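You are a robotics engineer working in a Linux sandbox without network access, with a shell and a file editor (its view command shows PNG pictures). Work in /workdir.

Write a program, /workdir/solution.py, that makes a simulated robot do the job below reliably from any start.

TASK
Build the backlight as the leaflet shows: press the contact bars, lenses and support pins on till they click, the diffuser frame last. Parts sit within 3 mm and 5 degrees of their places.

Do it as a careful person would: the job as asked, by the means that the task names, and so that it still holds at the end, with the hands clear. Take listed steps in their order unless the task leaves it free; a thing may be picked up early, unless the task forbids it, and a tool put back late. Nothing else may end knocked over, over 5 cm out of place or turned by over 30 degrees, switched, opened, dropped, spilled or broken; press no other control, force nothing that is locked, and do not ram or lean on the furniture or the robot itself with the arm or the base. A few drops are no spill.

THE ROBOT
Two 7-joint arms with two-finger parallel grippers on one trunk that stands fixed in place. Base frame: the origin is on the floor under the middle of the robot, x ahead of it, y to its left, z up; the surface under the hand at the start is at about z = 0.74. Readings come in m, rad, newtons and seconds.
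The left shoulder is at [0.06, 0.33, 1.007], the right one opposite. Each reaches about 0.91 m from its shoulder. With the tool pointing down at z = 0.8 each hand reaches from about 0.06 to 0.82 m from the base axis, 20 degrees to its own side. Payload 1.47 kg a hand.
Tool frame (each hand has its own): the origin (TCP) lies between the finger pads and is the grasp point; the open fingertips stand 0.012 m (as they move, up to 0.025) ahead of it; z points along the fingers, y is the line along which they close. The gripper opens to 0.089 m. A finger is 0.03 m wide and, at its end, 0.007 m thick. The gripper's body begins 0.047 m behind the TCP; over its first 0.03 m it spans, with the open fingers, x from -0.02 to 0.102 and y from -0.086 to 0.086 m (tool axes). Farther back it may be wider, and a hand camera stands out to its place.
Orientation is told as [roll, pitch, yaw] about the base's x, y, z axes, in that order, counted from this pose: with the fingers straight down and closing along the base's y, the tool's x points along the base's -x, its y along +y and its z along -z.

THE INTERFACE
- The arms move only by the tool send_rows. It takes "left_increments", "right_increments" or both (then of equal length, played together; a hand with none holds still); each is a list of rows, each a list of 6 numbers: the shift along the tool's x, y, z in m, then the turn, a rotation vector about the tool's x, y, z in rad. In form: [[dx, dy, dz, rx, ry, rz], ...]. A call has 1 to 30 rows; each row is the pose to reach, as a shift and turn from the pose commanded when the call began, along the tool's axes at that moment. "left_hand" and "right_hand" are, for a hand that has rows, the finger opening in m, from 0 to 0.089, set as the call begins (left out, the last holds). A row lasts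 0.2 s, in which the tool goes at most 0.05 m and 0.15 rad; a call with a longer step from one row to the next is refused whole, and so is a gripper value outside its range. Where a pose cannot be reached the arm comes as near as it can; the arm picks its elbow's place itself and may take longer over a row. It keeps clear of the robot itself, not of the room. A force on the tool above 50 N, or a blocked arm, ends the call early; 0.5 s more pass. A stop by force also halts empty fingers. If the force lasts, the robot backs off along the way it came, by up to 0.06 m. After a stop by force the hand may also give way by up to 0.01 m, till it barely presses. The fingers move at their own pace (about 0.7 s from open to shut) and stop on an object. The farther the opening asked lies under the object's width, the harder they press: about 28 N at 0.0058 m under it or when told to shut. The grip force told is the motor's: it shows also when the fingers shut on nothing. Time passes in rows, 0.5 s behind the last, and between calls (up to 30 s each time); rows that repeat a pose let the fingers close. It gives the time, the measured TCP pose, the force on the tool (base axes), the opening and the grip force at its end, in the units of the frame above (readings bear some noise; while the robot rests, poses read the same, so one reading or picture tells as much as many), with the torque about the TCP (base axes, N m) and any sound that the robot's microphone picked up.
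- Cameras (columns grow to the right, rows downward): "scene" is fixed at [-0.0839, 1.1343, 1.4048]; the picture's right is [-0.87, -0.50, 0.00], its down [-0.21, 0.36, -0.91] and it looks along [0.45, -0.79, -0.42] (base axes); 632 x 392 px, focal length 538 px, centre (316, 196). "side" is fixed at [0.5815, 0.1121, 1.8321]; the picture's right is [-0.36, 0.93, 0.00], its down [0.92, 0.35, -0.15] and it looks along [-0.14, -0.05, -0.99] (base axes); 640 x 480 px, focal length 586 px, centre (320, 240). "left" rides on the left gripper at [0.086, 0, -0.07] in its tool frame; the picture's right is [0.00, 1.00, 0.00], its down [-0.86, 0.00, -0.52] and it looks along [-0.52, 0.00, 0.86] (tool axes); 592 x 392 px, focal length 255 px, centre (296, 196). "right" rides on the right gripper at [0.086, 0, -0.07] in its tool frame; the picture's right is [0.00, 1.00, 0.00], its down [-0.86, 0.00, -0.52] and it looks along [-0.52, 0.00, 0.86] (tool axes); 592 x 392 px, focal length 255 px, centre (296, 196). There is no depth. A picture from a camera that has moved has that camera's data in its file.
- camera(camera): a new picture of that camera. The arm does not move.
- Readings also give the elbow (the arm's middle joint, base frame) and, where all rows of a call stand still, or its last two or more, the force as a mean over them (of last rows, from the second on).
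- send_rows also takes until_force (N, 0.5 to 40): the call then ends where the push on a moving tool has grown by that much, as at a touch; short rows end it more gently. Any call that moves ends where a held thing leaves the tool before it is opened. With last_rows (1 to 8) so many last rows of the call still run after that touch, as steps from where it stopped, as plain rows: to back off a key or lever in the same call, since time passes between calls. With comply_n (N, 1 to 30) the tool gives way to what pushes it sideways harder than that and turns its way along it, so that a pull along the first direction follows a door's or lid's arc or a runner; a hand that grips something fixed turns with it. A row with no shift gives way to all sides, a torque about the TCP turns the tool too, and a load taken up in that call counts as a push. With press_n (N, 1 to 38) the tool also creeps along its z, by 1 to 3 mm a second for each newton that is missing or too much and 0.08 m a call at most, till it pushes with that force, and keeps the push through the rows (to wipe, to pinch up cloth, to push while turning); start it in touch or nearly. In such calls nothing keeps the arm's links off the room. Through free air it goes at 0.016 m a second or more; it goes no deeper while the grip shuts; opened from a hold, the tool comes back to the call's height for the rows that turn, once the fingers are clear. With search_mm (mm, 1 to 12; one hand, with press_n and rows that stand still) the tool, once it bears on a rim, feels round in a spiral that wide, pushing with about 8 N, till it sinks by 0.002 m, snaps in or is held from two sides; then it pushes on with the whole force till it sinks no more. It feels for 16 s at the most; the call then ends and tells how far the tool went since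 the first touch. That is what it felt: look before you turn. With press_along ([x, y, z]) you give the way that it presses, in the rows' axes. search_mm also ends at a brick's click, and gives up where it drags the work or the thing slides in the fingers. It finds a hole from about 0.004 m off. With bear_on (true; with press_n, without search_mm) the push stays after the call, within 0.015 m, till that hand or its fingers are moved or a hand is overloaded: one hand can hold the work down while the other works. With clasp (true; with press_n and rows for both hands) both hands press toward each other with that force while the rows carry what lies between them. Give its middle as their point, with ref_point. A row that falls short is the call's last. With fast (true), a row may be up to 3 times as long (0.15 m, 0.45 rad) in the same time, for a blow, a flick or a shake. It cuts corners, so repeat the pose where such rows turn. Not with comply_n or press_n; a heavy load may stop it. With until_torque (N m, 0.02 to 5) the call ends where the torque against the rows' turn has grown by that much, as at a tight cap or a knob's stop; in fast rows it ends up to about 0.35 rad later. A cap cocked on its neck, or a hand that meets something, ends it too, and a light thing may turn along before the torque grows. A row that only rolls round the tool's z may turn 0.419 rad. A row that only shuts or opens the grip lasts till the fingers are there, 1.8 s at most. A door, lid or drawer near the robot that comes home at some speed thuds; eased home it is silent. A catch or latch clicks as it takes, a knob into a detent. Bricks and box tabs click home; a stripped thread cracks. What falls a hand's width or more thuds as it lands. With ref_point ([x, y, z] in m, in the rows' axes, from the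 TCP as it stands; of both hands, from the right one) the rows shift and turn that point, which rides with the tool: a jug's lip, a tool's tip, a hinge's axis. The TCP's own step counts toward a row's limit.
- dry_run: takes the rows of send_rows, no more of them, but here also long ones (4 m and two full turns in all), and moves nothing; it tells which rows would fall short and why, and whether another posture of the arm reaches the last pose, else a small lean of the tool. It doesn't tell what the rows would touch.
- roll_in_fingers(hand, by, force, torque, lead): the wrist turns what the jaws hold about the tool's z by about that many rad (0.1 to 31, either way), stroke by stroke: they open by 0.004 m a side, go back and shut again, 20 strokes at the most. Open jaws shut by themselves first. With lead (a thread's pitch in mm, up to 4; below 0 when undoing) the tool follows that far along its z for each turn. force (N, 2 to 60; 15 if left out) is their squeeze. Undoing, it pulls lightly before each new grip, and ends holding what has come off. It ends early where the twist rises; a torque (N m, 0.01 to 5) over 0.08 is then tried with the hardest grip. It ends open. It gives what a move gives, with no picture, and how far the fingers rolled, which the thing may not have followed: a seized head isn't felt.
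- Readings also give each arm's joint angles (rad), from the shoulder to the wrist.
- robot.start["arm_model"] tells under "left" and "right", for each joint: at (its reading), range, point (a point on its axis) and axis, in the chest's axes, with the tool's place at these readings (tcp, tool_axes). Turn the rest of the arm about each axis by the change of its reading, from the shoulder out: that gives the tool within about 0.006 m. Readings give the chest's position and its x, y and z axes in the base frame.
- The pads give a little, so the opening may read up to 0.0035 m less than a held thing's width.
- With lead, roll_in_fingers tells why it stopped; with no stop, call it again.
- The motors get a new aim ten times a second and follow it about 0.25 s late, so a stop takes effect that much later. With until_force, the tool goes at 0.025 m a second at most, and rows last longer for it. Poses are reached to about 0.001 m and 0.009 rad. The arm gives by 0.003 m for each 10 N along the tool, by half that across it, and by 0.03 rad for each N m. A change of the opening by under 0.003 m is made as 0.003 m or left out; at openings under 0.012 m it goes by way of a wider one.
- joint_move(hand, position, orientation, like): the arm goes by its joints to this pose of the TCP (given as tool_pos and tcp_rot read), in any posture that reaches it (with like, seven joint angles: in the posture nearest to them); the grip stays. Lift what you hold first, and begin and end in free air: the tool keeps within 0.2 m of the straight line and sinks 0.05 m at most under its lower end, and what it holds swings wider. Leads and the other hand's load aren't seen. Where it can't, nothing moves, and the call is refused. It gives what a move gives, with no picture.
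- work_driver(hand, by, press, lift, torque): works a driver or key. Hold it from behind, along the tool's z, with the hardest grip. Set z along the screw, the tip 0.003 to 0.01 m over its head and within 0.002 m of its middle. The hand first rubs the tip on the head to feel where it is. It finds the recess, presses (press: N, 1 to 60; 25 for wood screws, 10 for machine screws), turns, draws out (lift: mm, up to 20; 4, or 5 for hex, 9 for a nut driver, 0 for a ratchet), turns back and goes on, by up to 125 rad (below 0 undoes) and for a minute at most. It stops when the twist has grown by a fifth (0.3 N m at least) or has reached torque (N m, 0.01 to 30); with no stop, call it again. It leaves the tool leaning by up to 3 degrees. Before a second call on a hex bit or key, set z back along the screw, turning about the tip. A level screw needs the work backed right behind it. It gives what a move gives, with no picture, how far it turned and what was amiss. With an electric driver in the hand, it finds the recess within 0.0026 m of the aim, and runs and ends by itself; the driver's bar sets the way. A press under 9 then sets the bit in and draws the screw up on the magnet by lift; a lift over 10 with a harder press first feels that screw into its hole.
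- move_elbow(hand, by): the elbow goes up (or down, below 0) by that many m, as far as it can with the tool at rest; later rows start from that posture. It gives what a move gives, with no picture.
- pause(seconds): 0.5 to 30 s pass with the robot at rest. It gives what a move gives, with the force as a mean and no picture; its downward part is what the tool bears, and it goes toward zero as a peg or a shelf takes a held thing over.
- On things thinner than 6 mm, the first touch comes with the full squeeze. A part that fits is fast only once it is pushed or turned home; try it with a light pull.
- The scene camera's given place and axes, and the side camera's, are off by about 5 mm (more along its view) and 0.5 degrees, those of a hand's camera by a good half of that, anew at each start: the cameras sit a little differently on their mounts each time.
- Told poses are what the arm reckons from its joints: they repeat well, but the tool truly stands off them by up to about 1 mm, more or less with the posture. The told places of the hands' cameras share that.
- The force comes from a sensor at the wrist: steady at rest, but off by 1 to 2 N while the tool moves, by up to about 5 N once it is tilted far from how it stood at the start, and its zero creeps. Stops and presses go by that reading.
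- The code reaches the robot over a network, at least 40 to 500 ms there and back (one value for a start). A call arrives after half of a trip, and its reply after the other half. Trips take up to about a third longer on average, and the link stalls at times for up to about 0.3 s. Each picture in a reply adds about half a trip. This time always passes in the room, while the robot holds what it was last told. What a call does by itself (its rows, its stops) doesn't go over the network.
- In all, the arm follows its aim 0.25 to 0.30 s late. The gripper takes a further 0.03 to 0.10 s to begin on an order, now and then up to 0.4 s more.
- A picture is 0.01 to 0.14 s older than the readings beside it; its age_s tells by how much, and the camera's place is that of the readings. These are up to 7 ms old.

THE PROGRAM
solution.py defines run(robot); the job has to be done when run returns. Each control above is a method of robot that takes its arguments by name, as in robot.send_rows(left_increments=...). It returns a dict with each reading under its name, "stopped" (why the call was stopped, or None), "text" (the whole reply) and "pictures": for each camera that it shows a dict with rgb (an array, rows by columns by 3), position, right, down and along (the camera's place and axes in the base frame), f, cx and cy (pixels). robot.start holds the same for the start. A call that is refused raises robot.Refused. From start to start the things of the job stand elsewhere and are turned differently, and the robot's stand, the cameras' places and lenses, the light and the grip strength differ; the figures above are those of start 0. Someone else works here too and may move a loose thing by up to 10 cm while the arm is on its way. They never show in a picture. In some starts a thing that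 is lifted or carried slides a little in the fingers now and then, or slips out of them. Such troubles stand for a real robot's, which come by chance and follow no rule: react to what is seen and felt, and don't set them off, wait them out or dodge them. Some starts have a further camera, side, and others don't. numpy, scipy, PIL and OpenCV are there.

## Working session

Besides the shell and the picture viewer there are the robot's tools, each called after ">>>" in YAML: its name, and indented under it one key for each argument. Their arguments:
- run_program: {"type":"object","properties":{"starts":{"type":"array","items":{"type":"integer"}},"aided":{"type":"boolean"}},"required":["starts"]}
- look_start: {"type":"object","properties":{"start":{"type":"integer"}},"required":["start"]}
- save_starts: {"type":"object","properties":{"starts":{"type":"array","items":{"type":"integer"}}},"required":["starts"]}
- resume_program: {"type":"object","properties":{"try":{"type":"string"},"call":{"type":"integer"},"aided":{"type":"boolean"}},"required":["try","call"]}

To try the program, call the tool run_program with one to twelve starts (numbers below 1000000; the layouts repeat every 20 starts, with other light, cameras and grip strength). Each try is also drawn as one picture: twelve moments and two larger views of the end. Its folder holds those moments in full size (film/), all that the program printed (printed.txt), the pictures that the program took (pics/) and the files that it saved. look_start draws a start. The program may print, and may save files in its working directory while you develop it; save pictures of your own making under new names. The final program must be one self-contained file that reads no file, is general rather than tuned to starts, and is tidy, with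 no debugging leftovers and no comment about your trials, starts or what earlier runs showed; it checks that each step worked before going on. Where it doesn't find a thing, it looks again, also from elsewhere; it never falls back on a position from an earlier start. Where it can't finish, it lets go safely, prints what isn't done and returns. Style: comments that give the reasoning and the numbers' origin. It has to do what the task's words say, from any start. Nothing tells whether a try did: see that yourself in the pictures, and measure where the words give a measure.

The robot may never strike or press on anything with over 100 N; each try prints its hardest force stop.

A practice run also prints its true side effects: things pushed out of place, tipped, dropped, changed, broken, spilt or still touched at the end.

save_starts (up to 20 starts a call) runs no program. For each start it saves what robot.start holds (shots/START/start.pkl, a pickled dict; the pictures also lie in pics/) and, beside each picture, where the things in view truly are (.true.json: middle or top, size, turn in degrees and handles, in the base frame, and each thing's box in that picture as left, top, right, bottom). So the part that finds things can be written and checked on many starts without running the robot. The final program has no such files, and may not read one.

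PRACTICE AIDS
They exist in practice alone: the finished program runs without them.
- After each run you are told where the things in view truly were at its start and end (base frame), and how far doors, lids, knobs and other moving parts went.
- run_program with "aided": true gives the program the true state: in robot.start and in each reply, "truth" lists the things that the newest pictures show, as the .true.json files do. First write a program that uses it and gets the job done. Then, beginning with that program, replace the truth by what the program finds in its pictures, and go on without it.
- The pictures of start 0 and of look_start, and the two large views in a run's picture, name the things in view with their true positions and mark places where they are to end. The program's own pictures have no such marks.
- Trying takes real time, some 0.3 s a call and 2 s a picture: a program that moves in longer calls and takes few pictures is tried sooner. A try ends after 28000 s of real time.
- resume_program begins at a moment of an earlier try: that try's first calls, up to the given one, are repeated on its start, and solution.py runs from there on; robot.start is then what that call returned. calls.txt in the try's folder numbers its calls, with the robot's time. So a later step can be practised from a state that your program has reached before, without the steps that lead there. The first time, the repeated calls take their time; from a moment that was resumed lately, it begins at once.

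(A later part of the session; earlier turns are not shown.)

View /workdir/pics/m.png

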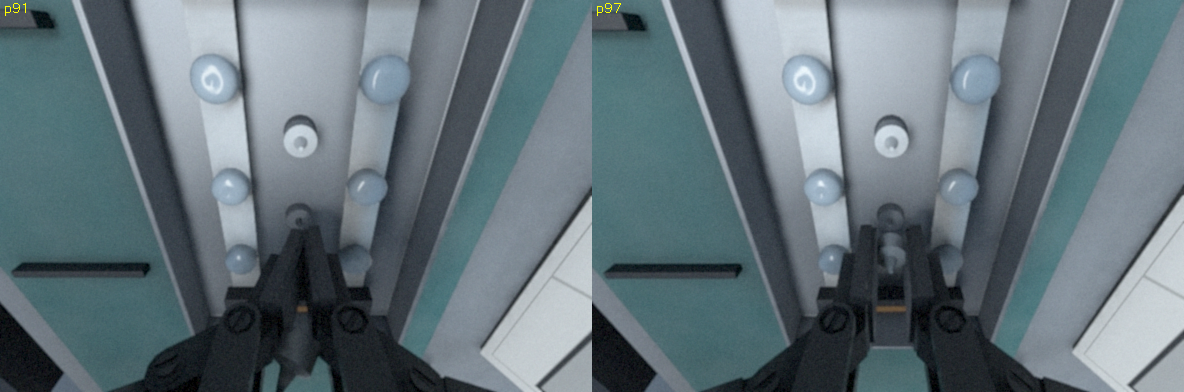

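```bash
cd /workdir; ls; ls parts dev runs; wc -l parts/*; cat dev/build.sh; cat dev/ed.py
```

```text
dev
lst.py
parts
pics
runs
shots
solution.py
start0
dev:
base.py
build.sh
cal1.py
cal3.npy
calls.py
crops.py
d1.py
d2.py
d3.py
d4.py
d5.py
d6.py
d7.py
drop.py
ed.py
held.py
lab.py
lg.sh
meas.py
mont.py
mount.py
mount26.npy
mount29.npy
mount3.npy
mount32.npy
mount37.npy
off.py
pan26.npy
pan29.npy
pan32.npy
pan37.npy
resume.py
show.py
stats.py
t1.py
t10.py
t11.py
t12.py
t13.py
t14.py
t15.py
t16.py
t2.py
t20.py
t21.py
t22.py
t23.py
t24.py
t25.py
t26.py
t3.py
t30.py
t31.py
t32.py
t33.py
t34.py
t35.py
t36.py
t4.py
t40.py
t41.py
t42.py
t43.py
t44.py
t45.py
t46.py
t47.py
t48.py
t49.py
t5.py
t50.py
t51.py
t6.py
t7.py
t8.py
t9.py
tail.py
v1.py
verify.py
x1.py
x2.py
x3.py
x4.py
zoom.py

parts:
00_head.py
10_geometry.py
20_shapes.py
30_vision.py
40_scene.py
50_arm.py
60_plans.py
70_job.py

runs:
002_start3
003_start3
004_start3
005_start3
006_start26
006_start29
006_start32
006_start37
007_start3
008_start29
009_start29
010_start29
011_start23
011_start30
012_start29
013_start29
014_start21
014_start23
014_start30
015_start41
015_start45
015_start46
015_start49
015_start52
015_start55
015_start57
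015_start59
016_start41
016_start43
016_start50
017_start61
017_start66
018_start61
019_start60
019_start62
019_start64
019_start69
019_start72
019_start86
020_start103
020_start105
020_start109
020_start112
020_start114
020_start115
020_start117
020_start119
021_start121
021_start122
021_start127
021_start130
022_start141
022_start146
023_start142
024_start105
024_start115
024_start117
024_start119
024_start124
024_start126
024_start128
024_start138
025_start115
025_start117
025_start126
025_start138
026_start143
026_start144
026_start147
026_start150
026_start153
026_start156
027_start143
027_start144
028_start161
028_start167
028_start174
029_start163
030_start200
030_start202
030_start205
030_start208
030_start211
030_start213
030_start216
030_start219
031_start201
031_start203
031_start204
031_start206
031_start207
031_start209
031_start210
031_start212
031_start214
031_start215
031_start217
031_start218
    23 parts/00_head.py
   137 parts/10_geometry.py
   254 parts/20_shapes.py
   221 parts/30_vision.py
   575 parts/40_scene.py
   332 parts/50_arm.py
   425 parts/60_plans.py
   589 parts/70_job.py
  2556 total
#!/bin/bash
cd /workdir; cat parts/*.py > solution.py
[ "$1" = final ] || cat dev/tail.py $2 >> solution.py
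python -c "import ast;ast.parse(open('solution.py').read())" && wc -l solution.py
def sub(f, a, b, n=1):
    f = path(f); s = open(f).read(); assert s.count(a) == n, (f, a, s.count(a)); open(f, 'w').write(s.replace(a, b))
def cut(f, a, b, new):
    f = path(f); s = open(f).read(); i = s.index(a); j = s.index(b, i) if b else len(s); open(f, 'w').write(s[:i] + new + s[j:])
def path(f):
    import glob
    return glob.glob(f'/workdir/parts/*{f}.py')[0] if '/' not in f else f
```

```bash
cd /workdir; grep -n "def \|^class " parts/70_job* parts/40_scene*
```

```text
parts/70_job.py:15:class Job:
parts/70_job.py:16:    def __init__(self, robot):
parts/70_job.py:27:    def owing(self):
parts/70_job.py:33:    def fly(self, arm, goal, opening, postures=None):
parts/70_job.py:52:    def park(self, arm):
parts/70_job.py:57:    def bring(self, arm, goal, places=()):
parts/70_job.py:64:    def visit(self, plans, opening=WIDE_OPEN):
parts/70_job.py:70:    def get_ready(self):
parts/70_job.py:87:    def survey(self):
parts/70_job.py:100:    def calibrate(self, arm):
parts/70_job.py:117:    def look_over(self, around=None):
parts/70_job.py:127:    def views_of(self, thing, side=None):
parts/70_job.py:137:    def inspect(self, thing):
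parts/70_job.py:152:    def find(self, shape):
parts/70_job.py:176:    def choose(self, part, seat):
parts/70_job.py:190:    def courses(self, plan, seat, first_rows, postures):
parts/70_job.py:204:    def drag(self, part):
parts/70_job.py:218:    def pick(self, plan):
parts/70_job.py:256:    def check_hold(self, arm):
parts/70_job.py:260:    def let_go(self, arm):
parts/70_job.py:268:    def set_down(self, plan):
parts/70_job.py:281:    def tip_over(self, arm, lens):
parts/70_job.py:293:    def hand_over(self, plan, seat):
parts/70_job.py:325:    def aim_at(self, arm, seat):
parts/70_job.py:345:    def touch_seat(self, arm, seat, nudge=(0, 0)):
parts/70_job.py:358:    def lay_on(self, arm, seat):
parts/70_job.py:367:    def press_on(self, arm, seat):
parts/70_job.py:383:    def hook_on(self, arm, seat):
parts/70_job.py:405:    def take_bearings(self, frame, seat):
parts/70_job.py:413:    def press_home(self, seat):
parts/70_job.py:429:    def fill(self, seat):
parts/70_job.py:462:    def press_anew(self):
parts/70_job.py:470:    def check_seat(self, seat):
parts/70_job.py:490:    def put_back(self, arm):
parts/70_job.py:500:    def retrieve(self, shape, way):
parts/70_job.py:507:        def near(things):
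parts/70_job.py:523:    def recover(self):
parts/70_job.py:541:    def work_on(self, seat):
parts/70_job.py:549:    def build(self):
parts/70_job.py:564:    def finish(self):
parts/70_job.py:578:class GiveUp(Exception):
parts/70_job.py:582:def run(robot):
parts/40_scene.py:25:def top_view(view, xs, ys, z):
parts/40_scene.py:34:def greenness(rgb):
parts/40_scene.py:39:def yellowness(rgb):
parts/40_scene.py:44:def peaks(score, count, apart):
parts/40_scene.py:50:def guesses(view, shape, z, pattern):
parts/40_scene.py:78:def coloured_like(part, view, cover=()):
parts/40_scene.py:81:    def colour(points):
parts/40_scene.py:85:    def patch(xs, ys, z):
parts/40_scene.py:106:def evenness(lens, views, cover):
parts/40_scene.py:121:def tint(part, views, cover):
parts/40_scene.py:135:def lyings(thorough):
parts/40_scene.py:149:def resting_freedom(part):
parts/40_scene.py:161:class Scene:
parts/40_scene.py:164:    def __init__(self):
parts/40_scene.py:175:    def at(self, x, y, z=0):
parts/40_scene.py:179:    def placed(self, part):
parts/40_scene.py:183:    def fixed(self):
parts/40_scene.py:188:    def solids(self, but=None):
parts/40_scene.py:191:    def floor(self, points):
parts/40_scene.py:199:    def in_pan(self, point):
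parts/40_scene.py:202:    def may_lie_at(self, point):
parts/40_scene.py:209:    def is_loose(self, part):
parts/40_scene.py:217:    def find_pan(self, view):
parts/40_scene.py:230:    def track_pan(self, view, cover=()):
parts/40_scene.py:246:    def shows_seated(self, seat, view):
parts/40_scene.py:256:    def find_leaflet(self, views):
parts/40_scene.py:276:    def begin_search(self):
parts/40_scene.py:287:    def unseen(self, around):
parts/40_scene.py:292:    def doubt(self, place):
parts/40_scene.py:296:    def take_in(self, view):
parts/40_scene.py:307:    def is_gone(self, thing, view):
parts/40_scene.py:316:    def share_in_view(thing, view, cover):
parts/40_scene.py:323:    def candidates(self, shape):
parts/40_scene.py:331:    def leads(self, shape):
parts/40_scene.py:336:    def sighted(self, part, coloured):
parts/40_scene.py:353:    def remember(self, part):
parts/40_scene.py:361:    def forget(self, part):
parts/40_scene.py:366:    def same_place(a, b):
parts/40_scene.py:374:    def laid(part, ground, view):
parts/40_scene.py:394:    def round_about(self, shape):
parts/40_scene.py:398:    def likeness(self, part, views):
parts/40_scene.py:408:    def jiggled(self, part, views):
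parts/40_scene.py:422:    def identify_long(self, guess, views, span):
parts/40_scene.py:447:    def find_long(self, view, shape):
parts/40_scene.py:462:    def confirm(self, thing, views):
parts/40_scene.py:475:    def sift(self, views):
parts/40_scene.py:488:    def is_known(self, place):
parts/40_scene.py:493:    def refit(self, part, view):
parts/40_scene.py:505:    def fit_held(self, part, view):
parts/40_scene.py:525:    def find_small(self, view):
parts/40_scene.py:547:    def identify(self, place, views, thorough=True):
```

```bash
cd /workdir; cat parts/00_head.py parts/70_job.py
```

```text
"""Builds the backlight of the leaflet: LED strips, contact bars, lenses, pins, frame.

Every place comes from the hand cameras: a model of a thing's edges is fitted to the pictures.
The pan and the strips first serve as a target to calibrate those cameras. For each seat the
program then finds a loose part, looks at it closely, plans a grip that clears everything
near, measures how the part sits in the fingers, lowers it by touch and presses till it
clicks. A lens or pin that lies on its side or back is first stood up on a free patch of the
board; a strip or bar is turned by passing it from hand to hand. A part that slips from the
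fingers is looked for and taken again.

Lengths are metres, but the sizes in the shapes are millimetres. These sizes were measured on
the parts in calibrated pictures; those of the hand are from the robot's description.
"""
import heapq
import itertools
import re
from collections import Counter, deque
from types import SimpleNamespace

import cv2
import numpy as np
from scipy.spatial import ConvexHull
from scipy.spatial.transform import Rotation


# ---------------------------------------------------------------- the job

# Height over its seat at which a held part is measured; the posts are 13 mm high.
SEAT_HOVER = 0.02
# Height over its seat at which a part that is off its place rests on a post, LED or stud.
PERCH = {STRIP: 9.5 * MM, BAR: 7.5 * MM, LENS: 2.5 * MM, PIN: 5.5 * MM}
# A strip finds its posts from about 1.3 mm off. If it doesn't, it is tried this far (mm, in the
# pan's frame) from where the picture puts it.
NUDGES = [(0, 0), (0, 0)] + [(step * x, step * y) for step in (1.6, 3.2) for x, y in
                             ((0, 1), (0, -1), (1, 0), (-1, 0), (1, 1), (-1, -1), (1, -1), (-1, 1))][:12]


class Job:
    def __init__(self, robot):
        readings = dict(robot.start)
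        self.arms = [Arm(robot, readings, name) for name in ("right", "left")]
        self.scene = Scene()
        self.planner = Planner(self.scene, self.arms)
        self.lookouts = deque(maxlen=15)  # where the camera last stood in the search
        self.misses = deque(maxlen=8)  # grips that didn't get their part
        self.done = []  # the seats whose part is known to be home
        self.pan_lost = False  # whether the pan has to be looked for again

    @property
    def owing(self):
        """How many of the seated parts have yet to click. Only a strip lies on loosely."""
        return sum(seat.shape is not STRIP for seat in self.scene.seated) - sum(arm.clicks for arm in self.arms)

    # Getting about

    def fly(self, arm, goal, opening, postures=None):
        """Takes the empty hand to a pose, while the other one waits out of the way. False if
        it can't get there."""
        obstacles = self.planner.obstacles()
        for posture in postures or arm.postures(goal, obstacles):
            way = arm.flight(goal, posture, obstacles, self.scene.pan.frame[2, 3])
            if way is None:
                continue
            up, across, down = way
            for other in self.arms:
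                if other is not arm and not other.held and goal is not arm.rest:
                    self.park(other)
            if up:
                arm.follow(up)
            if arm.swing_to(*across):
                arm.follow(down, opening)
                return True
        return False

    def park(self, arm):
        if distance(arm.aim, arm.rest) > 0.01 and not self.fly(arm, arm.rest, WIDE_OPEN):
            arm.rise(0.1)
            self.fly(arm, arm.rest, WIDE_OPEN)

    def bring(self, arm, goal, places=()):
        """Takes the held part to a pose."""
        rows = arm.route(arm.aim, goal, self.planner.obstacles(), arm.width, arm.held, places)
        if rows is None:
            raise Setback("there is no free way")
        arm.follow(rows)

    def visit(self, plans, opening=WIDE_OPEN):
        """Goes to the pose of the first plan whose arm gets there, and gives that plan."""
        return next((plan for plan in itertools.islice(plans, 25) if self.fly(plan.arm, plan.tool, opening)), None)

    # Looking

    def get_ready(self):
        """Finds the pan and the leaflet and calibrates both hand cameras."""
        scene = self.scene
        for arm in self.arms[::-1]:
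            arm.swing_to(arm.rest, next(arm.postures(arm.rest)))
        first, overview = self.survey()
        scene.find_leaflet([overview])
        views = self.calibrate(first)
        overview.camera = overview.tool @ first.mount
        scene.find_leaflet(views + [overview])
        for arm in self.arms:
            if arm is not first:
                views += self.calibrate(arm)
        scene.begin_search()
        for view in views:
            scene.take_in(view)

    def survey(self):
        """Looks for the pan from 0.38 m over the table, where a picture takes in the whole bench."""
        for y, arm in itertools.product((0.1, 0.25), self.arms):
            goal = pose((0.34, arm.side * y, 1.06), attitude(arm.side * 0.4))
            if arm.swing_to(goal, next(arm.postures(goal))):
                arm.follow([goal, goal])
                view = arm.look()
                centre_on_fingers([view])
                if self.scene.find_pan(view):
                    return arm, view
                arm.swing_to(arm.rest, next(arm.postures(arm.rest)))
        raise GiveUp("the pan isn't to be seen")

    def calibrate(self, arm):
        """Views from all round tell the camera's error from the pan's place."""
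        scene, views = self.scene, []
        while len(views) < 4 and self.visit(self.planner.vantages([arm], scene.at(-60, 0, 25), 0.22, views)):
            views.append(arm.look())
        centre_on_fingers(views)
        settle(scene.pan, views, 0.01, freedom(3, 3, 3, yaw=1), heights=np.arange(-10, 11, 2) * MM)
        for view in views:
            scene.find_long(view, STRIP)
        targets = [scene.pan] + [thing for thing in scene.loose if thing.shape is STRIP]
        fit([(thing, freedom(3, 3, 3, yaw=1)) for thing in targets], views, [scene.pan.solid],
            mount_freedom=freedom(2, 2, 2, 0.4, 0.4, 0.4), reaches=(5, 4, 3, 2, 2))
        if len(views) < 2 or support(scene.pan, views) < FOUND:
            raise GiveUp(f"the {arm.name} camera can't be calibrated")
        arm.mount = inverse(views[0].tool) @ views[0].camera
        return views

    def look_over(self, around=None):
        """Looks at the most promising part of the bench that hasn't been seen yet."""
        spots, worth = self.scene.unseen(around)
        plan = self.visit(self.planner.lookouts(spots, worth, self.lookouts))
        if plan:
            view = plan.arm.look()
            self.lookouts.append(view.eye)
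            self.scene.take_in(view)
        return plan is not None

    def views_of(self, thing, side=None):
        """Close pictures of a thing from two sides, each taken when it is asked for."""
        reach, views = 0.15 if thing.shape.round else 0.28 if thing.shape is FRAME else 0.19, []
        target = thing.middle + (0 if thing.shape.round else 8 * MM) * UP
        for _ in range(2):
            plan = self.visit(self.planner.vantages(self.arms, target, reach, views, thing, side))
            if plan:
                views.append(plan.arm.look())
                yield views[-1]

    def inspect(self, thing):
        """Looks closely at a thing that was sighted. Gives what is really there, or None."""
        scene = self.scene
        # The copper tells which way a bar on its side is turned.
        tumbled = thing.shape is BAR and (scene.astray or thing.fresh)
        views = list(self.views_of(thing, np.cross(thing.frame[:3, 1], UP) if tumbled else None))
        scene.forget(thing)
        found = scene.confirm(thing, views) if views else None
        for view in views:
            scene.take_in(view)
        scene.sift(views)
        if found is None and thing.score > FOUND + 0.1:
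            scene.doubt(thing.middle)
        return found

    def find(self, shape):
        """A loose part of this shape, freshly inspected."""
        scene = self.scene
        # Strips come in front of the pan, lenses and pins to its right, the rest to its left.
        usual = scene.at(-140, 0) if shape is STRIP else scene.at(0, -250) if shape.round else scene.at(-60, 280)
        for _ in range(3):
            hunches = 0
            for _ in range(50):
                sighted = scene.candidates(shape)
                if not sighted:
                    if self.look_over(usual):
                        continue
                    sighted, hunches = scene.leads(shape), hunches + 1
                    if not sighted or hunches > 10:
                        break
                part = self.inspect(sighted[0])
                if part and part.shape is shape:
                    return part
            scene.begin_search()
            scene.astray = True
        return None

    # Handling

    def choose(self, part, seat):
        """The best plan for a part whose whole way the joints can go. The hand is then over it."""
        obstacles, refusals = self.planner.obstacles(but=part), Counter()
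        plans = (plan for plan in self.planner.transfers(part, seat) if refusals[plan.arm] < 8 and not any(
            distance(plan.grip, grip) < 6 * MM and plan.grip[:3, 0] @ grip[:3, 0] > 0.98 for grip in self.misses))
        for plan in itertools.islice(plans, 600):
            arm, above = plan.arm, shifted(plan.grip, -HOVER * plan.down)
            starts = list(arm.postures(above, obstacles))
            for way, rows, postures in self.courses(plan, seat, [plan.grip, above], starts):
                if self.fly(arm, above, plan.opening, postures) and arm.reaches([plan.grip] * 3 + rows + rows[-1:]):
                    return extended(plan, way=way)
                refusals[arm] += 1
        return None

    def courses(self, plan, seat, first_rows, postures):
        """The ways to a plan's release, each with its rows and the postures from which the joints
        can follow them."""
        arm, obstacles = plan.arm, self.planner.obstacles(but=plan.part)
        ways = self.planner.ways(plan.part, seat) if plan.purpose == "seat" else [[]]
        for way in ways if postures else ():
            end, held = shifted(plan.release, SEAT_HOVER * UP), Thing(plan.part.shape, plan.hold)
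            onward = arm.route(first_rows[-1], end, obstacles, plan.width, held, way)
            rows = [*first_rows, *(onward or ()), plan.release]
            fitting = [angles for angles in postures
                       if onward and arm.linkage.trace(angles, rows, obstacles) is not None]
            if fitting:
                yield way, rows, fitting

    def drag(self, part):
        """Presses on a part with 4 N and slides it along: the fingers hold it better than the floor
        does. If it jams, the hand gives way before it can pry a seated part off."""
        plan = self.visit(self.planner.drags(part), DRAG_OPENING)
        if plan:
            arm = plan.arm
            arm.align(shifted(plan.touch, 0.02 * UP))
            if arm.lower(0.02, 3 * MM, force=2) and abs(arm.tool[2, 3] - plan.touch[2, 3]) < 4 * MM:
                rows = arm.between(arm.aim, shifted(arm.aim, plan.shift), step=5 * MM)
                arm.send(rows + rows[-1:] * 2, press_n=4, comply_n=7)
                part.frame = shifted(part.frame, (arm.tool - plan.touch)[:3, 3] * [1, 1, 0])
                arm.aim, part.fresh, part.trouble = arm.tool, True, 0
            arm.rise(HOVER)

    def pick(self, plan):
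        arm, part, scene = plan.arm, plan.part, self.scene
        # It may have been moved while the arm was on its way.
        if not scene.refit(part, arm.look()):
            scene.forget(part)
            scene.doubt(part.middle)
            raise Setback(f"the {part.shape.name} is no longer where it was")
        grip = part.frame @ inverse(plan.hold)
        grip[2, 3] = plan.grip[2, 3]
        arm.align(shifted(grip, -0.025 * plan.down))
        # Heights from the arm's joints are off by up to 1.5 mm, so a floor that is near is felt for.
        edges = np.array(SIDES) * (plan.opening / 2 + np.array([[0], [7 * MM]]))
        tips = carry(grip, grid(np.linspace(-15, 15, 7) * MM, edges.ravel(), [fingertip(plan.opening)]))
        spare = (tips[:, 2] - Boxes(scene.solids(but=None if part.shape is FRAME else part)).tops(tips)).min()
        feel = spare < 2.6 * MM
        touched = arm.lower(0.025 + spare * feel, 3 * MM * feel, down=plan.down)
        error = arm.tool[2, 3] - (grip[2, 3] - spare * feel) if touched else 0
        if error > 2.8 * MM:
            arm.rise(HOVER)
            self.misses.append(grip)
            raise Setback(f"the fingers met something {error / MM:.0f} mm too soon")
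        if feel and (spare > 0.3 * MM or not touched):
            arm.move(shifted(arm.aim, (spare + (0 if touched else 3 * MM)) * UP))
        arm.grip(0)
        scene.forget(part)
        if not plan.width - (2.5 if plan.firm else 4) * MM < arm.opening < plan.width + 1.5 * MM:
            closed = arm.opening
            arm.grip(plan.opening)
            arm.rise(HOVER)
            self.misses.append(grip)
            scene.remember(Thing(part.shape, part.frame))
            raise Setback(f"the fingers closed to {closed / MM:.1f} mm on the {part.shape.name}")
        # Closing has centred the part between the pads and squared it to them.
        moved = inverse(arm.tool) @ shifted(grip, error * feel * UP) @ plan.hold
        arm.held = Thing(part.shape, shifted(plan.hold, (moved[:3, 3] - plan.hold[:3, 3]) * [1, 0, 1]))
        arm.width, arm.origin = arm.opening, arm.aim
        arm.rise(HOVER)

    def check_hold(self, arm):
        if arm.slipped:
            raise Setback(f"the {arm.held.shape.name} has slipped out")

    def let_go(self, arm):
        """Opens and backs out along the fingers."""
        part = arm.load
        arm.grip(arm.width + 7 * MM)
        arm.held = None
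        arm.move(shifted(arm.aim, 0.012 * UP - 0.022 * arm.aim[:3, 2]), step=0.012)
        return part

    def set_down(self, plan):
        """Puts the held part on the board: to stand it up, turn it over or take it anew."""
        arm = plan.arm
        self.bring(arm, shifted(plan.release, SEAT_HOVER * UP))
        self.check_hold(arm)
        arm.align(shifted(plan.release @ plan.hold @ inverse(arm.held.frame), 0.012 * UP), arm.held.middle)
        arm.lower(0.012, 5 * MM, force=2)
        part = self.let_go(arm)
        if plan.purpose == "prop":
            part.frame = shifted(part.frame, self.tip_over(arm, part))
        part.fresh = True
        self.scene.remember(part)

    def tip_over(self, arm, lens):
        """The shut fingers pass over the rail and push the top of the leaning lens, 17 mm high,
        on over its rim. Gives how far that moves it."""
        toward = unit(lens.axis * [1, 1, 0])
        axes = attitude(heading(-toward))
        start = np.r_[lens.middle[:2], lens.bottom + 13.5 * MM + fingertip(0)] + 0.032 * toward
        if self.fly(arm, pose(start + 0.03 * UP, axes), 0):
            arm.move(pose(start, axes), step=0.012)
            arm.move(pose(start - 0.029 * toward + 2 * MM * UP, axes), step=0.012)
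            arm.rise(HOVER)
        return -0.016 * toward

    def hand_over(self, plan, seat):
        """Gives the held part to the other hand, which then has it upright. Gives that hand's plan."""
        giver, taking, shape = plan.arm, plan.reception, plan.part.shape
        taker, opening = taking.arm, shape.width + 16 * MM
        self.bring(giver, shifted(plan.release, SEAT_HOVER * UP))
        giver.align(plan.release @ plan.hold @ inverse(giver.held.frame), giver.held.middle)
        self.check_hold(giver)
        if not self.fly(taker, taking.beside, opening, [taking.posture]):
            raise Setback("the other hand doesn't get there")
        taker.follow(taking.rows)
        taker.align(taking.grip)
        taker.grip(0)
        taken = abs(taker.opening - shape.width) < 2 * MM
        if taken:
            taker.held = Thing(shape, inverse(taking.grip) @ plan.release @ plan.hold)
            taker.width, giver.held = taker.opening, None
            places = [pose(plan.part.middle, attitude(heading(side * plan.grip[:3, 0]))) for side in SIDES]
            taker.origin = min((place @ pose(-taker.held.middle) for place in places), key=taker.strain)
        idle = giver if taken else taker
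        idle.grip(opening)
        idle.move(idle.aim @ pose(-0.06 * UP), step=0.015)
        self.park(idle)
        if not taken:
            raise Setback(f"the other hand has missed the {shape.name}")
        taker.follow(taking.rows[::-1] + [taking.beside])
        plan = SimpleNamespace(arm=taker, part=taker.load, hold=taker.held.frame, grip=taker.aim, width=shape.width,
                               lean=0, firm=shape is STRIP)
        for plan in cheapest([(0, plan)], *self.planner.releases(seat, self.planner.obstacles())):
            for way, _, _ in self.courses(plan, seat, [taker.aim], [taker.angles]):
                return extended(plan, way=way)
        raise Setback(f"the {taker.name} arm can't take the {shape.name} any further")

    def aim_at(self, arm, seat):
        """The tool pose that seats the held part, from one picture of both it and the pan. The
        frame hides the pan, which is why that was measured before the frame was picked up."""
        self.check_hold(arm)
        view, part = arm.look(), arm.load
        if part.shape is not FRAME and not self.scene.track_pan(view, [part.solid]):
            self.pan_lost = True
            raise Setback("the pan isn't where it was")
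        if self.scene.fit_held(part, view) > 0.35:
            arm.held.frame = inverse(arm.tool) @ part.frame
        part, target = arm.load, self.scene.placed(seat)
        level = turn(swing(part.axis, target.axis))
        if not part.shape.round:
            spin = heading(target.frame[:3, 1]) - heading(level @ part.frame[:3, 1])
            level = turn(((spin + np.pi / 2) % np.pi - np.pi / 2) * UP) @ level
        goal = pose(target.frame[:3, 3], level @ part.frame[:3, :3]) @ inverse(arm.held.frame)
        if Boxes(self.scene.fixed()).room(shifted(goal, MM * UP), hand_boxes(arm.width)[FINGERS], 0) < 0:
            raise Setback(f"the {part.shape.name} has slid too far up between the fingers")
        return goal

    def touch_seat(self, arm, seat, nudge=(0, 0)):
        """Lowers the held part onto its seat till it is felt; gives how high it then is over it."""
        goal = shifted(self.aim_at(arm, seat), self.scene.at(*nudge) - self.scene.at(0, 0))
        perch = PERCH[seat.shape]
        arm.align(shifted(goal, (perch + 6 * MM) * UP), arm.held.frame[:3, 3])
        arm.lower(6 * MM, perch + 4 * MM)
        self.check_hold(arm)
        height = arm.tool[2, 3] - goal[2, 3]
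        if height > perch + 4 * MM:
            self.scene.astray = True
            raise Setback(f"something lies on the {seat.shape.name}'s seat")
        return height

    def lay_on(self, arm, seat):
        """Puts a strip on its posts. Once it is over their tips, it drops the rest of the way."""
        for nudge in NUDGES:
            height = self.touch_seat(arm, seat, nudge)
            if height < PERCH[STRIP] - 4 * MM:
                return
            arm.move(shifted(arm.aim, (SEAT_HOVER - height) * UP), step=0.01)
        raise Setback("the strip doesn't go on")

    def press_on(self, arm, seat):
        """Presses a bar, lens or pin till it clicks. They take about 20 N; at 28 N they begin
        to slide in the fingers."""
        clicks = arm.clicks
        for _ in range(3):
            perched = self.touch_seat(arm, seat) > PERCH[seat.shape] - 1.5 * MM and seat.shape is not LENS
            start = arm.tool
            for force, search in [(21, None), (12, 3), (28, None)][int(perched):]:
                # A search that ends far off has found the seat's edge, where a push would pry.
                if arm.clicks <= clicks and np.linalg.norm((arm.tool - start)[:2, 3]) < 4.2 * MM:
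                    arm.press(force, search)
            if arm.clicks > clicks:
                return
            arm.rise(SEAT_HOVER)
        raise Setback(f"the {seat.shape.name} doesn't go home")

    def hook_on(self, arm, seat):
        """The frame clears the pan's rim by 1 mm, less than a picture can tell from here. So it is
        tilted till one corner alone dips 4 mm under the rim, 5 mm out from the pan's corner. It
        is felt in against both walls, and then laid level."""
        goal, place = self.aim_at(arm, seat), self.scene.placed(seat).frame
        held_side = np.sign(carry(inverse(place), goal[:3, 3])[0])
        inward = np.array([-place[:3, 1], -held_side * place[:3, 0]])
        corner = carry(inverse(goal), place[:3, 3] - np.array([121, 71]) * MM @ inward)
        # These slopes keep the neighbouring corners 3 mm over the rim.
        tilt = np.cross([0.03, 0.055] @ inward, UP)
        start = shifted(pivot(carry(goal, corner), tilt) @ goal, 4 * MM * UP - 5 * MM * inward.sum(0))
        arm.align(shifted(start, 0.01 * UP), corner)
        if arm.lower(0.01, 0):
            raise Setback("something is in the frame's way")
        for way in inward:
            if not arm.sink(0, 0.013, 3, way):
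                raise Setback("the frame doesn't meet the pan's wall")
            arm.send([shifted(arm.aim, -0.5 * MM * way)] * 2)
        arm.follow([pivot(carry(arm.aim, corner), -share * tilt) @ arm.aim for share in np.linspace(0.2, 1, 5)])
        arm.lower(4 * MM, 4 * MM)
        self.check_hold(arm)

    def take_bearings(self, frame, seat):
        """Measures the pan from where the hand will hold the frame, so that the errors of arm
        and camera are the same for both."""
        for plan in itertools.islice(self.planner.transfers(frame, seat), 4):
            if self.fly(plan.arm, plan.arm.raised(plan.release, plan.release[2, 3] + 0.06), WIDE_OPEN):
                if self.scene.track_pan(plan.arm.look()):
                    return

    def press_home(self, seat):
        """Presses on the middle of a seated part with the shut fingers. The frame clicks only under
        such a push, which all its catches share."""
        top = DIFFUSER_TOP * MM if seat.shape is FRAME else seat.shape.corners[:, 2].max()
        spot = self.scene.placed(seat).frame[:3, 3] + (top + fingertip(0)) * UP
        plans = [SimpleNamespace(arm=arm, tool=pose(spot + 0.025 * UP, attitude(yaw)))
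                 for arm, yaw in itertools.product(self.arms, self.planner.yaws(12))]
        plan = self.visit(cheapest((self.planner.effort(plan.arm, plan.tool), plan) for plan in plans), opening=0)
        if plan is None:
            raise Setback(f"no hand reaches the {seat.shape.name}'s middle")
        plan.arm.lower(0.017, 0.012)
        for force in (25, 34):
            if self.owing > 0:
                plan.arm.press(force)
        plan.arm.rise(HOVER)

    def fill(self, seat):
        """One round of work on a seat: a part is put on it, or made ready for that."""
        scene = self.scene
        part = self.find(seat.shape)
        if part is None:
            raise GiveUp(f"no {seat.shape.name} is to be found")
        if part.shape is FRAME:
            self.take_bearings(part, seat)
        plan = self.choose(part, seat)
        if plan is None:
            part.trouble += 1
            # What seems to be in the way may have been sighted wrongly.
            places = np.array([part.middle, scene.placed(seat).middle])
            unsure = [other for other in scene.loose
                      if not other.seen and Boxes([other.solid]).gaps(places).min() < 0.07]
            for other in unsure:
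                self.inspect(other)
            if not unsure and part.shape is not FRAME:
                self.drag(part)
            raise Setback(f"no grip fits the {part.shape.name} where it lies")
        self.pick(plan)
        if plan.purpose == "hand over":
            plan = self.hand_over(plan, seat)
        if plan.purpose != "seat":
            self.set_down(plan)
            return
        arm = plan.arm
        self.bring(arm, shifted(plan.release, SEAT_HOVER * UP), plan.way)
        {STRIP: self.lay_on, FRAME: self.hook_on}.get(seat.shape, self.press_on)(arm, seat)
        scene.seated.append(seat)
        self.let_go(arm)
        arm.rise(0.03)

    def press_anew(self):
        """If a part has popped out again, they are all pressed anew, the latest first."""
        for seat in self.scene.seated[::-1]:
            if self.owing > 0 and seat.shape is not STRIP:
                self.press_home(seat)
        if self.owing > 0:
            raise GiveUp("a part has popped out and doesn't go home again")

    def check_seat(self, seat):
        """A strip is home if it shows at its place, any other part if it has clicked. A strip or
        frame that isn't home counts as loose again."""
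        scene = self.scene
        if seat.shape is STRIP:
            home = any(scene.shows_seated(seat, view) for view in self.views_of(scene.placed(seat)))
        else:
            if seat.shape is FRAME:
                self.press_home(seat)
            else:
                self.press_anew()
            home = self.owing <= 0
        if not home:
            scene.seated.remove(seat)
            scene.astray = True
            scene.remember(scene.placed(seat))
            raise Setback(f"the {seat.shape.name} isn't home")
        self.done.append(seat)
        scene.astray = False

    def put_back(self, arm):
        """Sets the held part down where it came from, or failing that, right where it is."""
        try:
            arm.rise(0.02)
            self.bring(arm, shifted(arm.origin, SEAT_HOVER * UP))
        except Setback as setback:
            print(f"Setback: {setback}.")
        arm.lower(0.012, arm.load.bottom - self.scene.floor(arm.load.middle[None])[0], force=2)
        self.scene.remember(self.let_go(arm))

    def retrieve(self, shape, way):
        """Looks for a part that has fallen near these places: it mustn't stay in the pan unnoticed."""
        scene, known = self.scene, list(self.scene.loose)
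        scene.astray, scene.hunches = True, []
        for place in way:
            scene.doubt(place)

        def near(things):
            return [thing for thing in things
                    if thing not in known and np.linalg.norm((way - thing.middle)[:, :2], axis=1).min() < 0.15]

        for turn_number in range(14):
            things = near(scene.candidates(shape)) or near(scene.leads(shape))
            # A strong hunch is worth a close look at once, a weak one when the rest has been seen.
            unsure = not things or things[0].score < FOUND + 0.1
            if unsure and (turn_number < 2 or (scene.worth > 1).sum() > 30) and self.look_over(way.mean(0)):
                continue
            part = self.inspect(things[0]) if things else None
            if part and part.shape is shape:
                part.fresh = True
            if not things or (part and part.shape is shape):
                return

    def recover(self):
        """After a setback: a part that is still held is put back, and one that is lost is
        looked for. The arm stops late, so that may lie anywhere along the way it came."""
        for arm in self.arms:
            if arm.held and arm.slipped:
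                shape, way = arm.held.shape, np.linspace(carry(arm.origin, arm.held.middle), arm.load.middle, 5)
                arm.held = None
                arm.rise(0.03)
                self.retrieve(shape, way)
            elif arm.held:
                self.put_back(arm)
        if self.pan_lost:
            for arm in self.arms:
                self.park(arm)
            self.survey()
            self.pan_lost, self.scene.loose = False, []
            self.scene.begin_search()

    def work_on(self, seat):
        self.recover()
        if seat not in self.scene.seated:
            self.press_anew()
            self.fill(seat)
        if seat in self.scene.seated:
            self.check_seat(seat)

    def build(self):
        """Works through the leaflet. A part that has to be turned over takes three rounds, and
        setbacks take more."""
        self.get_ready()
        for seat in SEATS:
            for _ in range(12):
                try:
                    self.work_on(seat)
                except Setback as setback:
                    print(f"Setback: {setback}.")
                if seat in self.done:
                    break
            else:
                raise GiveUp(f"the {seat.shape.name} can't be fitted")

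    def finish(self):
        """Sets down what is still held, takes the hands away and tells how things stand."""
        for arm in self.arms if self.scene.pan else ():
            try:
                if arm.held:
                    self.put_back(arm)
                self.park(arm)
            except Setback as setback:
                print(f"Setback: {setback}.")
        missing = Counter(seat.shape.name for seat in SEATS if seat not in self.done)
        print("Not fitted: " + ", ".join(f"{count} x {name}" for name, count in missing.items()) + "."
              if missing else "The backlight is built.")


class GiveUp(Exception):
    """The job can't be finished."""


def run(robot):
    job = Job(robot)
    try:
        job.build()
    except (GiveUp, Setback) as reason:
        print(f"Stopping: {reason}.")
    finally:
        job.finish()
```

```bash
cd /workdir; sed -n 161,256p parts/40_scene.py; sed -n 490,575p parts/40_scene.py
```

```text
class Scene:
    """What is known of the bench: the pan with what is seated in it, and the loose things."""

    def __init__(self):
        self.pan = None
        self.leaflet = None
        self.seated = []  # things in the pan's frame
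        self.loose = []  # things in the base frame
        self.spots = np.zeros((0, 3))  # places where a part could lie, in the base frame
        self.worth = np.zeros(0)  # for each, how much it is worth a look: 0 once it has been seen
        self.hunches = []  # sightings too weak to count, for when nothing better is left
        self.blanks = []  # places where a part was sighted but a close look showed none
        self.astray = False  # whether a part has fallen or is missing: it may lie anywhere, and anyhow

    def at(self, x, y, z=0):
        """Base frame place of a point given in the pan's frame, in mm."""
        return carry(self.pan.frame, np.array([x, y, z]) * MM)

    def placed(self, part):
        """A seated part in the base frame."""
        return Thing(part.shape, self.pan.frame @ part.frame)

    def fixed(self):
        solids = [self.pan.solid, (self.pan.frame, BENCH.boxes)]
        solids += [self.placed(part).solid for part in self.seated]
        return solids + ([self.leaflet.solid] if self.leaflet else [])

    def solids(self, but=None):
        return self.fixed() + [thing.solid for thing in self.loose if thing is not but]

    def floor(self, points):
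        """Height of the highest wide, level surface under each point."""
        boxes = [BENCH.boxes[0], BENCH.boxes[1], PAN.boxes[4]]
        boxes += [np.sort(carry(part.frame, STRIP.boxes[0]), 0) for part in self.seated if part.shape is STRIP]
        boxes, local = np.array(boxes), carry(inverse(self.pan.frame), points)[:, None, :2]
        under = ((local >= boxes[:, 0, :2]) & (local <= boxes[:, 1, :2])).all(2)
        return self.pan.frame[2, 3] + np.where(under, boxes[:, 1, 2], TABLE_TOP * MM).max(1)

    def in_pan(self, point):
        return (np.abs(carry(inverse(self.pan.frame), point)[:2]) < PAN.corners.max(0)[:2]).all()

    def may_lie_at(self, point):
        """Whether a loose part is looked for there. The pan is full of things that look like
        one, so it is searched only when a part has gone missing."""
        x, y, _ = carry(inverse(self.pan.frame), point) / MM
        within = SEARCH_XS[0] < x < SEARCH_XS[1] and SEARCH_YS[0] < y < SEARCH_YS[1]
        return within and (self.astray or not self.in_pan(point))

    def is_loose(self, part):
        """False for a fit that has caught a seated part, or a boss or rail."""
        return Boxes(self.fixed()).gaps(part.middle[None] + 2 * MM * UP)[0] > 0 and not any(
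            self.same_place(part, other) and abs(part.middle[2] - other.middle[2]) < 5 * MM
            for other in map(self.placed, self.seated))

    # The pan and the leaflet

    def find_pan(self, view):
        """Looks for the pan all over the picture."""
        height = self.pan.frame[2, 3] if self.pan else BOARD_HEIGHT
        cover = lambda pan: [(pan.frame @ part.frame, part.shape.boxes) for part in self.seated]
        pans = [Thing(PAN, frame) for frame in guesses(view, PAN, height, PATTERNS[PAN][0])[:4]]
        for pan in pans:
            settle(pan, [view], 0.016, freedom(5, 5, 8, yaw=4), cover(pan))
        scores = [settle(pan, [view], 0.004, freedom(5, 5, 8, yaw=4), cover(pan)) for pan in pans]
        if not pans or max(scores) < FOUND:
            return False
        self.pan = pans[int(np.argmax(scores))]
        return True

    def track_pan(self, view, cover=()):
        """Fits the pan, with the strips that are seated in it, afresh: the board is loose, and
        each arm's reckoning is off by up to 1 mm in a way that depends on its posture."""
        strips = [part for part in self.seated if part.shape is STRIP]
        edges = [np.column_stack([carry(part.frame, STRIP.edges[:, :3]), STRIP.edges[:, 3:6] @ part.frame[:3, :3].T,
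                                  STRIP.edges[:, 6:]]) for part in strips]
        whole = Thing(Shape("pan", PAN.boxes, [PAN.edges, *edges]), self.pan.frame)
        cover = [*cover, *(self.placed(part).solid for part in self.seated)]
        # A search could slide it along edges that leave one direction open, so none is made first.
        for span in (0, 0.015):
            whole.frame = self.pan.frame
            if settle(whole, [view], span, freedom(2, 2, 1.5, yaw=0.7), cover) > FOUND:
                self.pan.frame = whole.frame
                return True
        return False

    def shows_seated(self, seat, view):
        """Whether the picture shows a strip within 2.5 mm and 2 degrees of its seat."""
        self.track_pan(view)
        cover = self.fixed()
        place, part = self.placed(seat), self.placed(seat)
        fit([(part, freedom(1.5, 1.5, 1, 1, 0, 1, place.frame[:3, :3]))], [view], cover)
        turned = angle_between(part.frame[:3, 1], place.frame[:3, 1])
        return (support(part, [view], cover) > FOUND - 0.1 and distance(part.frame, place.frame) < 2.5 * MM
                and turned < np.radians(2))

    def find_leaflet(self, views):
        known = [part.middle for part in self.loose if part.shape.round] + self.blanks
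        return any(np.linalg.norm((other - place)[:2]) < 0.008 for other in known)

    def refit(self, part, view):
        """Fits a part once more, from right over it. False if it isn't there any more."""
        cover = self.solids(but=part)
        if part.shape.round and not view.sees(part.middle[None] + 5 * MM * UP, cover)[0]:
            return True
        again = Thing(part.shape, part.frame)
        way, span = (freedom(2, 2, 0.3), 3 * MM) if part.shape.round else (freedom(2, 2, 0.7, yaw=1), 5 * MM)
        if settle(again, [view], span, way, cover) < FOUND - 0.1 or distance(again.frame, part.frame) > 1.3 * span:
            return False
        part.frame = again.frame
        return True

    def fit_held(self, part, view):
        """Fits a part that is in the fingers, and gives its support. It can only have turned and
        shifted in the plane of the pads, or slid along the fingers; the frame then sags too. A slide
        with a shift toward the camera looks much like none at all, so both count against a fit."""
        axes, shaded = view.tool[:3, :3], part.shape.round
        way = (freedom(2, 0.4, 0.5, axes=axes) if part.shape.round else
               freedom(2, 0.5, 1, 2, 1, 0.5, axes) if part.shape is FRAME else freedom(2, 0.4, 0.5, 0.5, 2, 0.5, axes))
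        grasp = carry(view.tool, 0.02 * UP)
        sag = np.cross(UP, unit(part.middle - grasp)) * (part.shape is FRAME)
        tries = []
        for slid in (0, 3, 6, -3, -6):
            again = Thing(part.shape, shifted(pivot(grasp, 0.01 * max(slid, 0) * sag) @ part.frame, -slid * MM * UP))
            fit([(again, way)], [view], shaded=shaded, reaches=(6, 4, 3, 2, 2))
            shift = (again.middle - part.middle) @ axes[:, 0] / MM
            # A strip's LEDs give its scale, and with that its distance.
            doubt = 0.03 * shift ** 2 + (slid != 0) * (0.01 if part.shape is STRIP else 0.1)
            tries.append((support(again, [view], shaded=shaded) - doubt, again.frame))
        score, part.frame = max(tries, key=lambda entry: entry[0])
        return score

    def find_small(self, view):
        """Notes the lenses and pins that the picture shows: blobs of their size, lighter or less
        green than what is round them, whose outline fits."""
        pitch, height = 1.5 * MM, self.pan.frame[2, 3] + 4 * MM
        xs, ys = (np.arange(-0.3, 0.3, pitch) + view.eye[k] for k in (0, 1))
        rgb, valid = top_view(view, xs, ys, height)
        layer = cv2.GaussianBlur(np.log(rgb[..., 2] + 10) - 2 * greenness(rgb), (0, 0), 4.5 * MM / pitch)
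        xx, yy, xy = (cv2.Sobel(layer, -1, a, b, ksize=3) / 4 for a, b in ((2, 0), (0, 2), (1, 1)))
        # The lesser curvature is high on a blob but not on a line or an edge.
        blob = (-(xx + yy) / 2 - np.hypot((xx - yy) / 2, xy)) * (4.5 * MM / pitch) ** 2
        cover = self.fixed() + [thing.solid for thing in self.loose if not thing.shape.round]
        solids = Boxes(cover)
        for i, j in peaks(((blob - 0.012) * valid).astype(np.float32), 60, 7):
            place = np.array([xs[i], ys[j], height])
            for _ in range(2):
                drop = (self.floor(place[None])[0] + 6 * MM - view.eye[2]) / (place - view.eye)[2]
                place = view.eye + drop * (place - view.eye)
            if (self.may_lie_at(place) and solids.gaps(place[None])[0] > 2 * MM and view.sees(place[None], cover)[0]
                    and not self.is_known(place)):
                part = self.identify(place, [view], thorough=False)
                self.sighted(part, coloured_like(part, view))

    def identify(self, place, views, thorough=True):
        """The small part near `place` and the way it lies: each posture is slid over the
        pictures, the best few are fitted, and the one with the most support wins."""
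        cover = self.fixed() + [thing.solid for thing in self.loose if not thing.shape.round]
        steps = np.arange(-8, 8.1, 1) * MM if thorough else np.arange(-6, 6.1, 1.5) * MM
        shifts = grid(steps, steps, [0])
        ground = self.floor(place[None])[0]
        shifts[:, 2] = self.floor(place + shifts) - ground
        solids, tries = Boxes(cover), []
        for shape, tilt, bearing, doubt in lyings(thorough):
            part = Thing(shape, pose(axes=turn(np.radians(bearing) * UP) @ turn([0, np.radians(tilt), 0])))
            part.frame = shifted(part.frame, np.r_[(place - part.middle)[:2], ground - part.bottom])
            scores = slide(part, views, shifts, cover)
            part.frame = shifted(part.frame, shifts[scores.argmax()])
            round_it = np.r_[part.middle[:2], part.bottom + 4 * MM] + 12 * MM * spokes(16)
            if not doubt or tilt == 90 or solids.gaps(round_it).min() < 0:
                tries.append((scores.max() - doubt, doubt, part))
        flat, tilted = tries[:3], sorted(tries[3:], key=lambda entry: -entry[0])
        lying, leaning = [e for e in tilted if not e[1]], [e for e in tilted if e[1]]
        finals = []
        for _, doubt, part in flat + (lying[:5] + leaning[:8] if thorough else lying[:2] + leaning[:1]):
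            fit([(part, resting_freedom(part))], views, cover, reaches=(2, 2, 2))
            even = 0.3 * evenness(part, views, cover) if part.shape is LENS else 0
            score = support(part, views, cover) - doubt + min(even, 0)
            if self.in_pan(place):
                score += 0.12 * tint(part, views, cover) * (1 if part.shape is LENS else -0.5)
            part.score = score + max(even, 0) * (score > FOUND - 0.1) / 2
            finals.append(part)
        return max(finals, key=lambda part: part.score)
```

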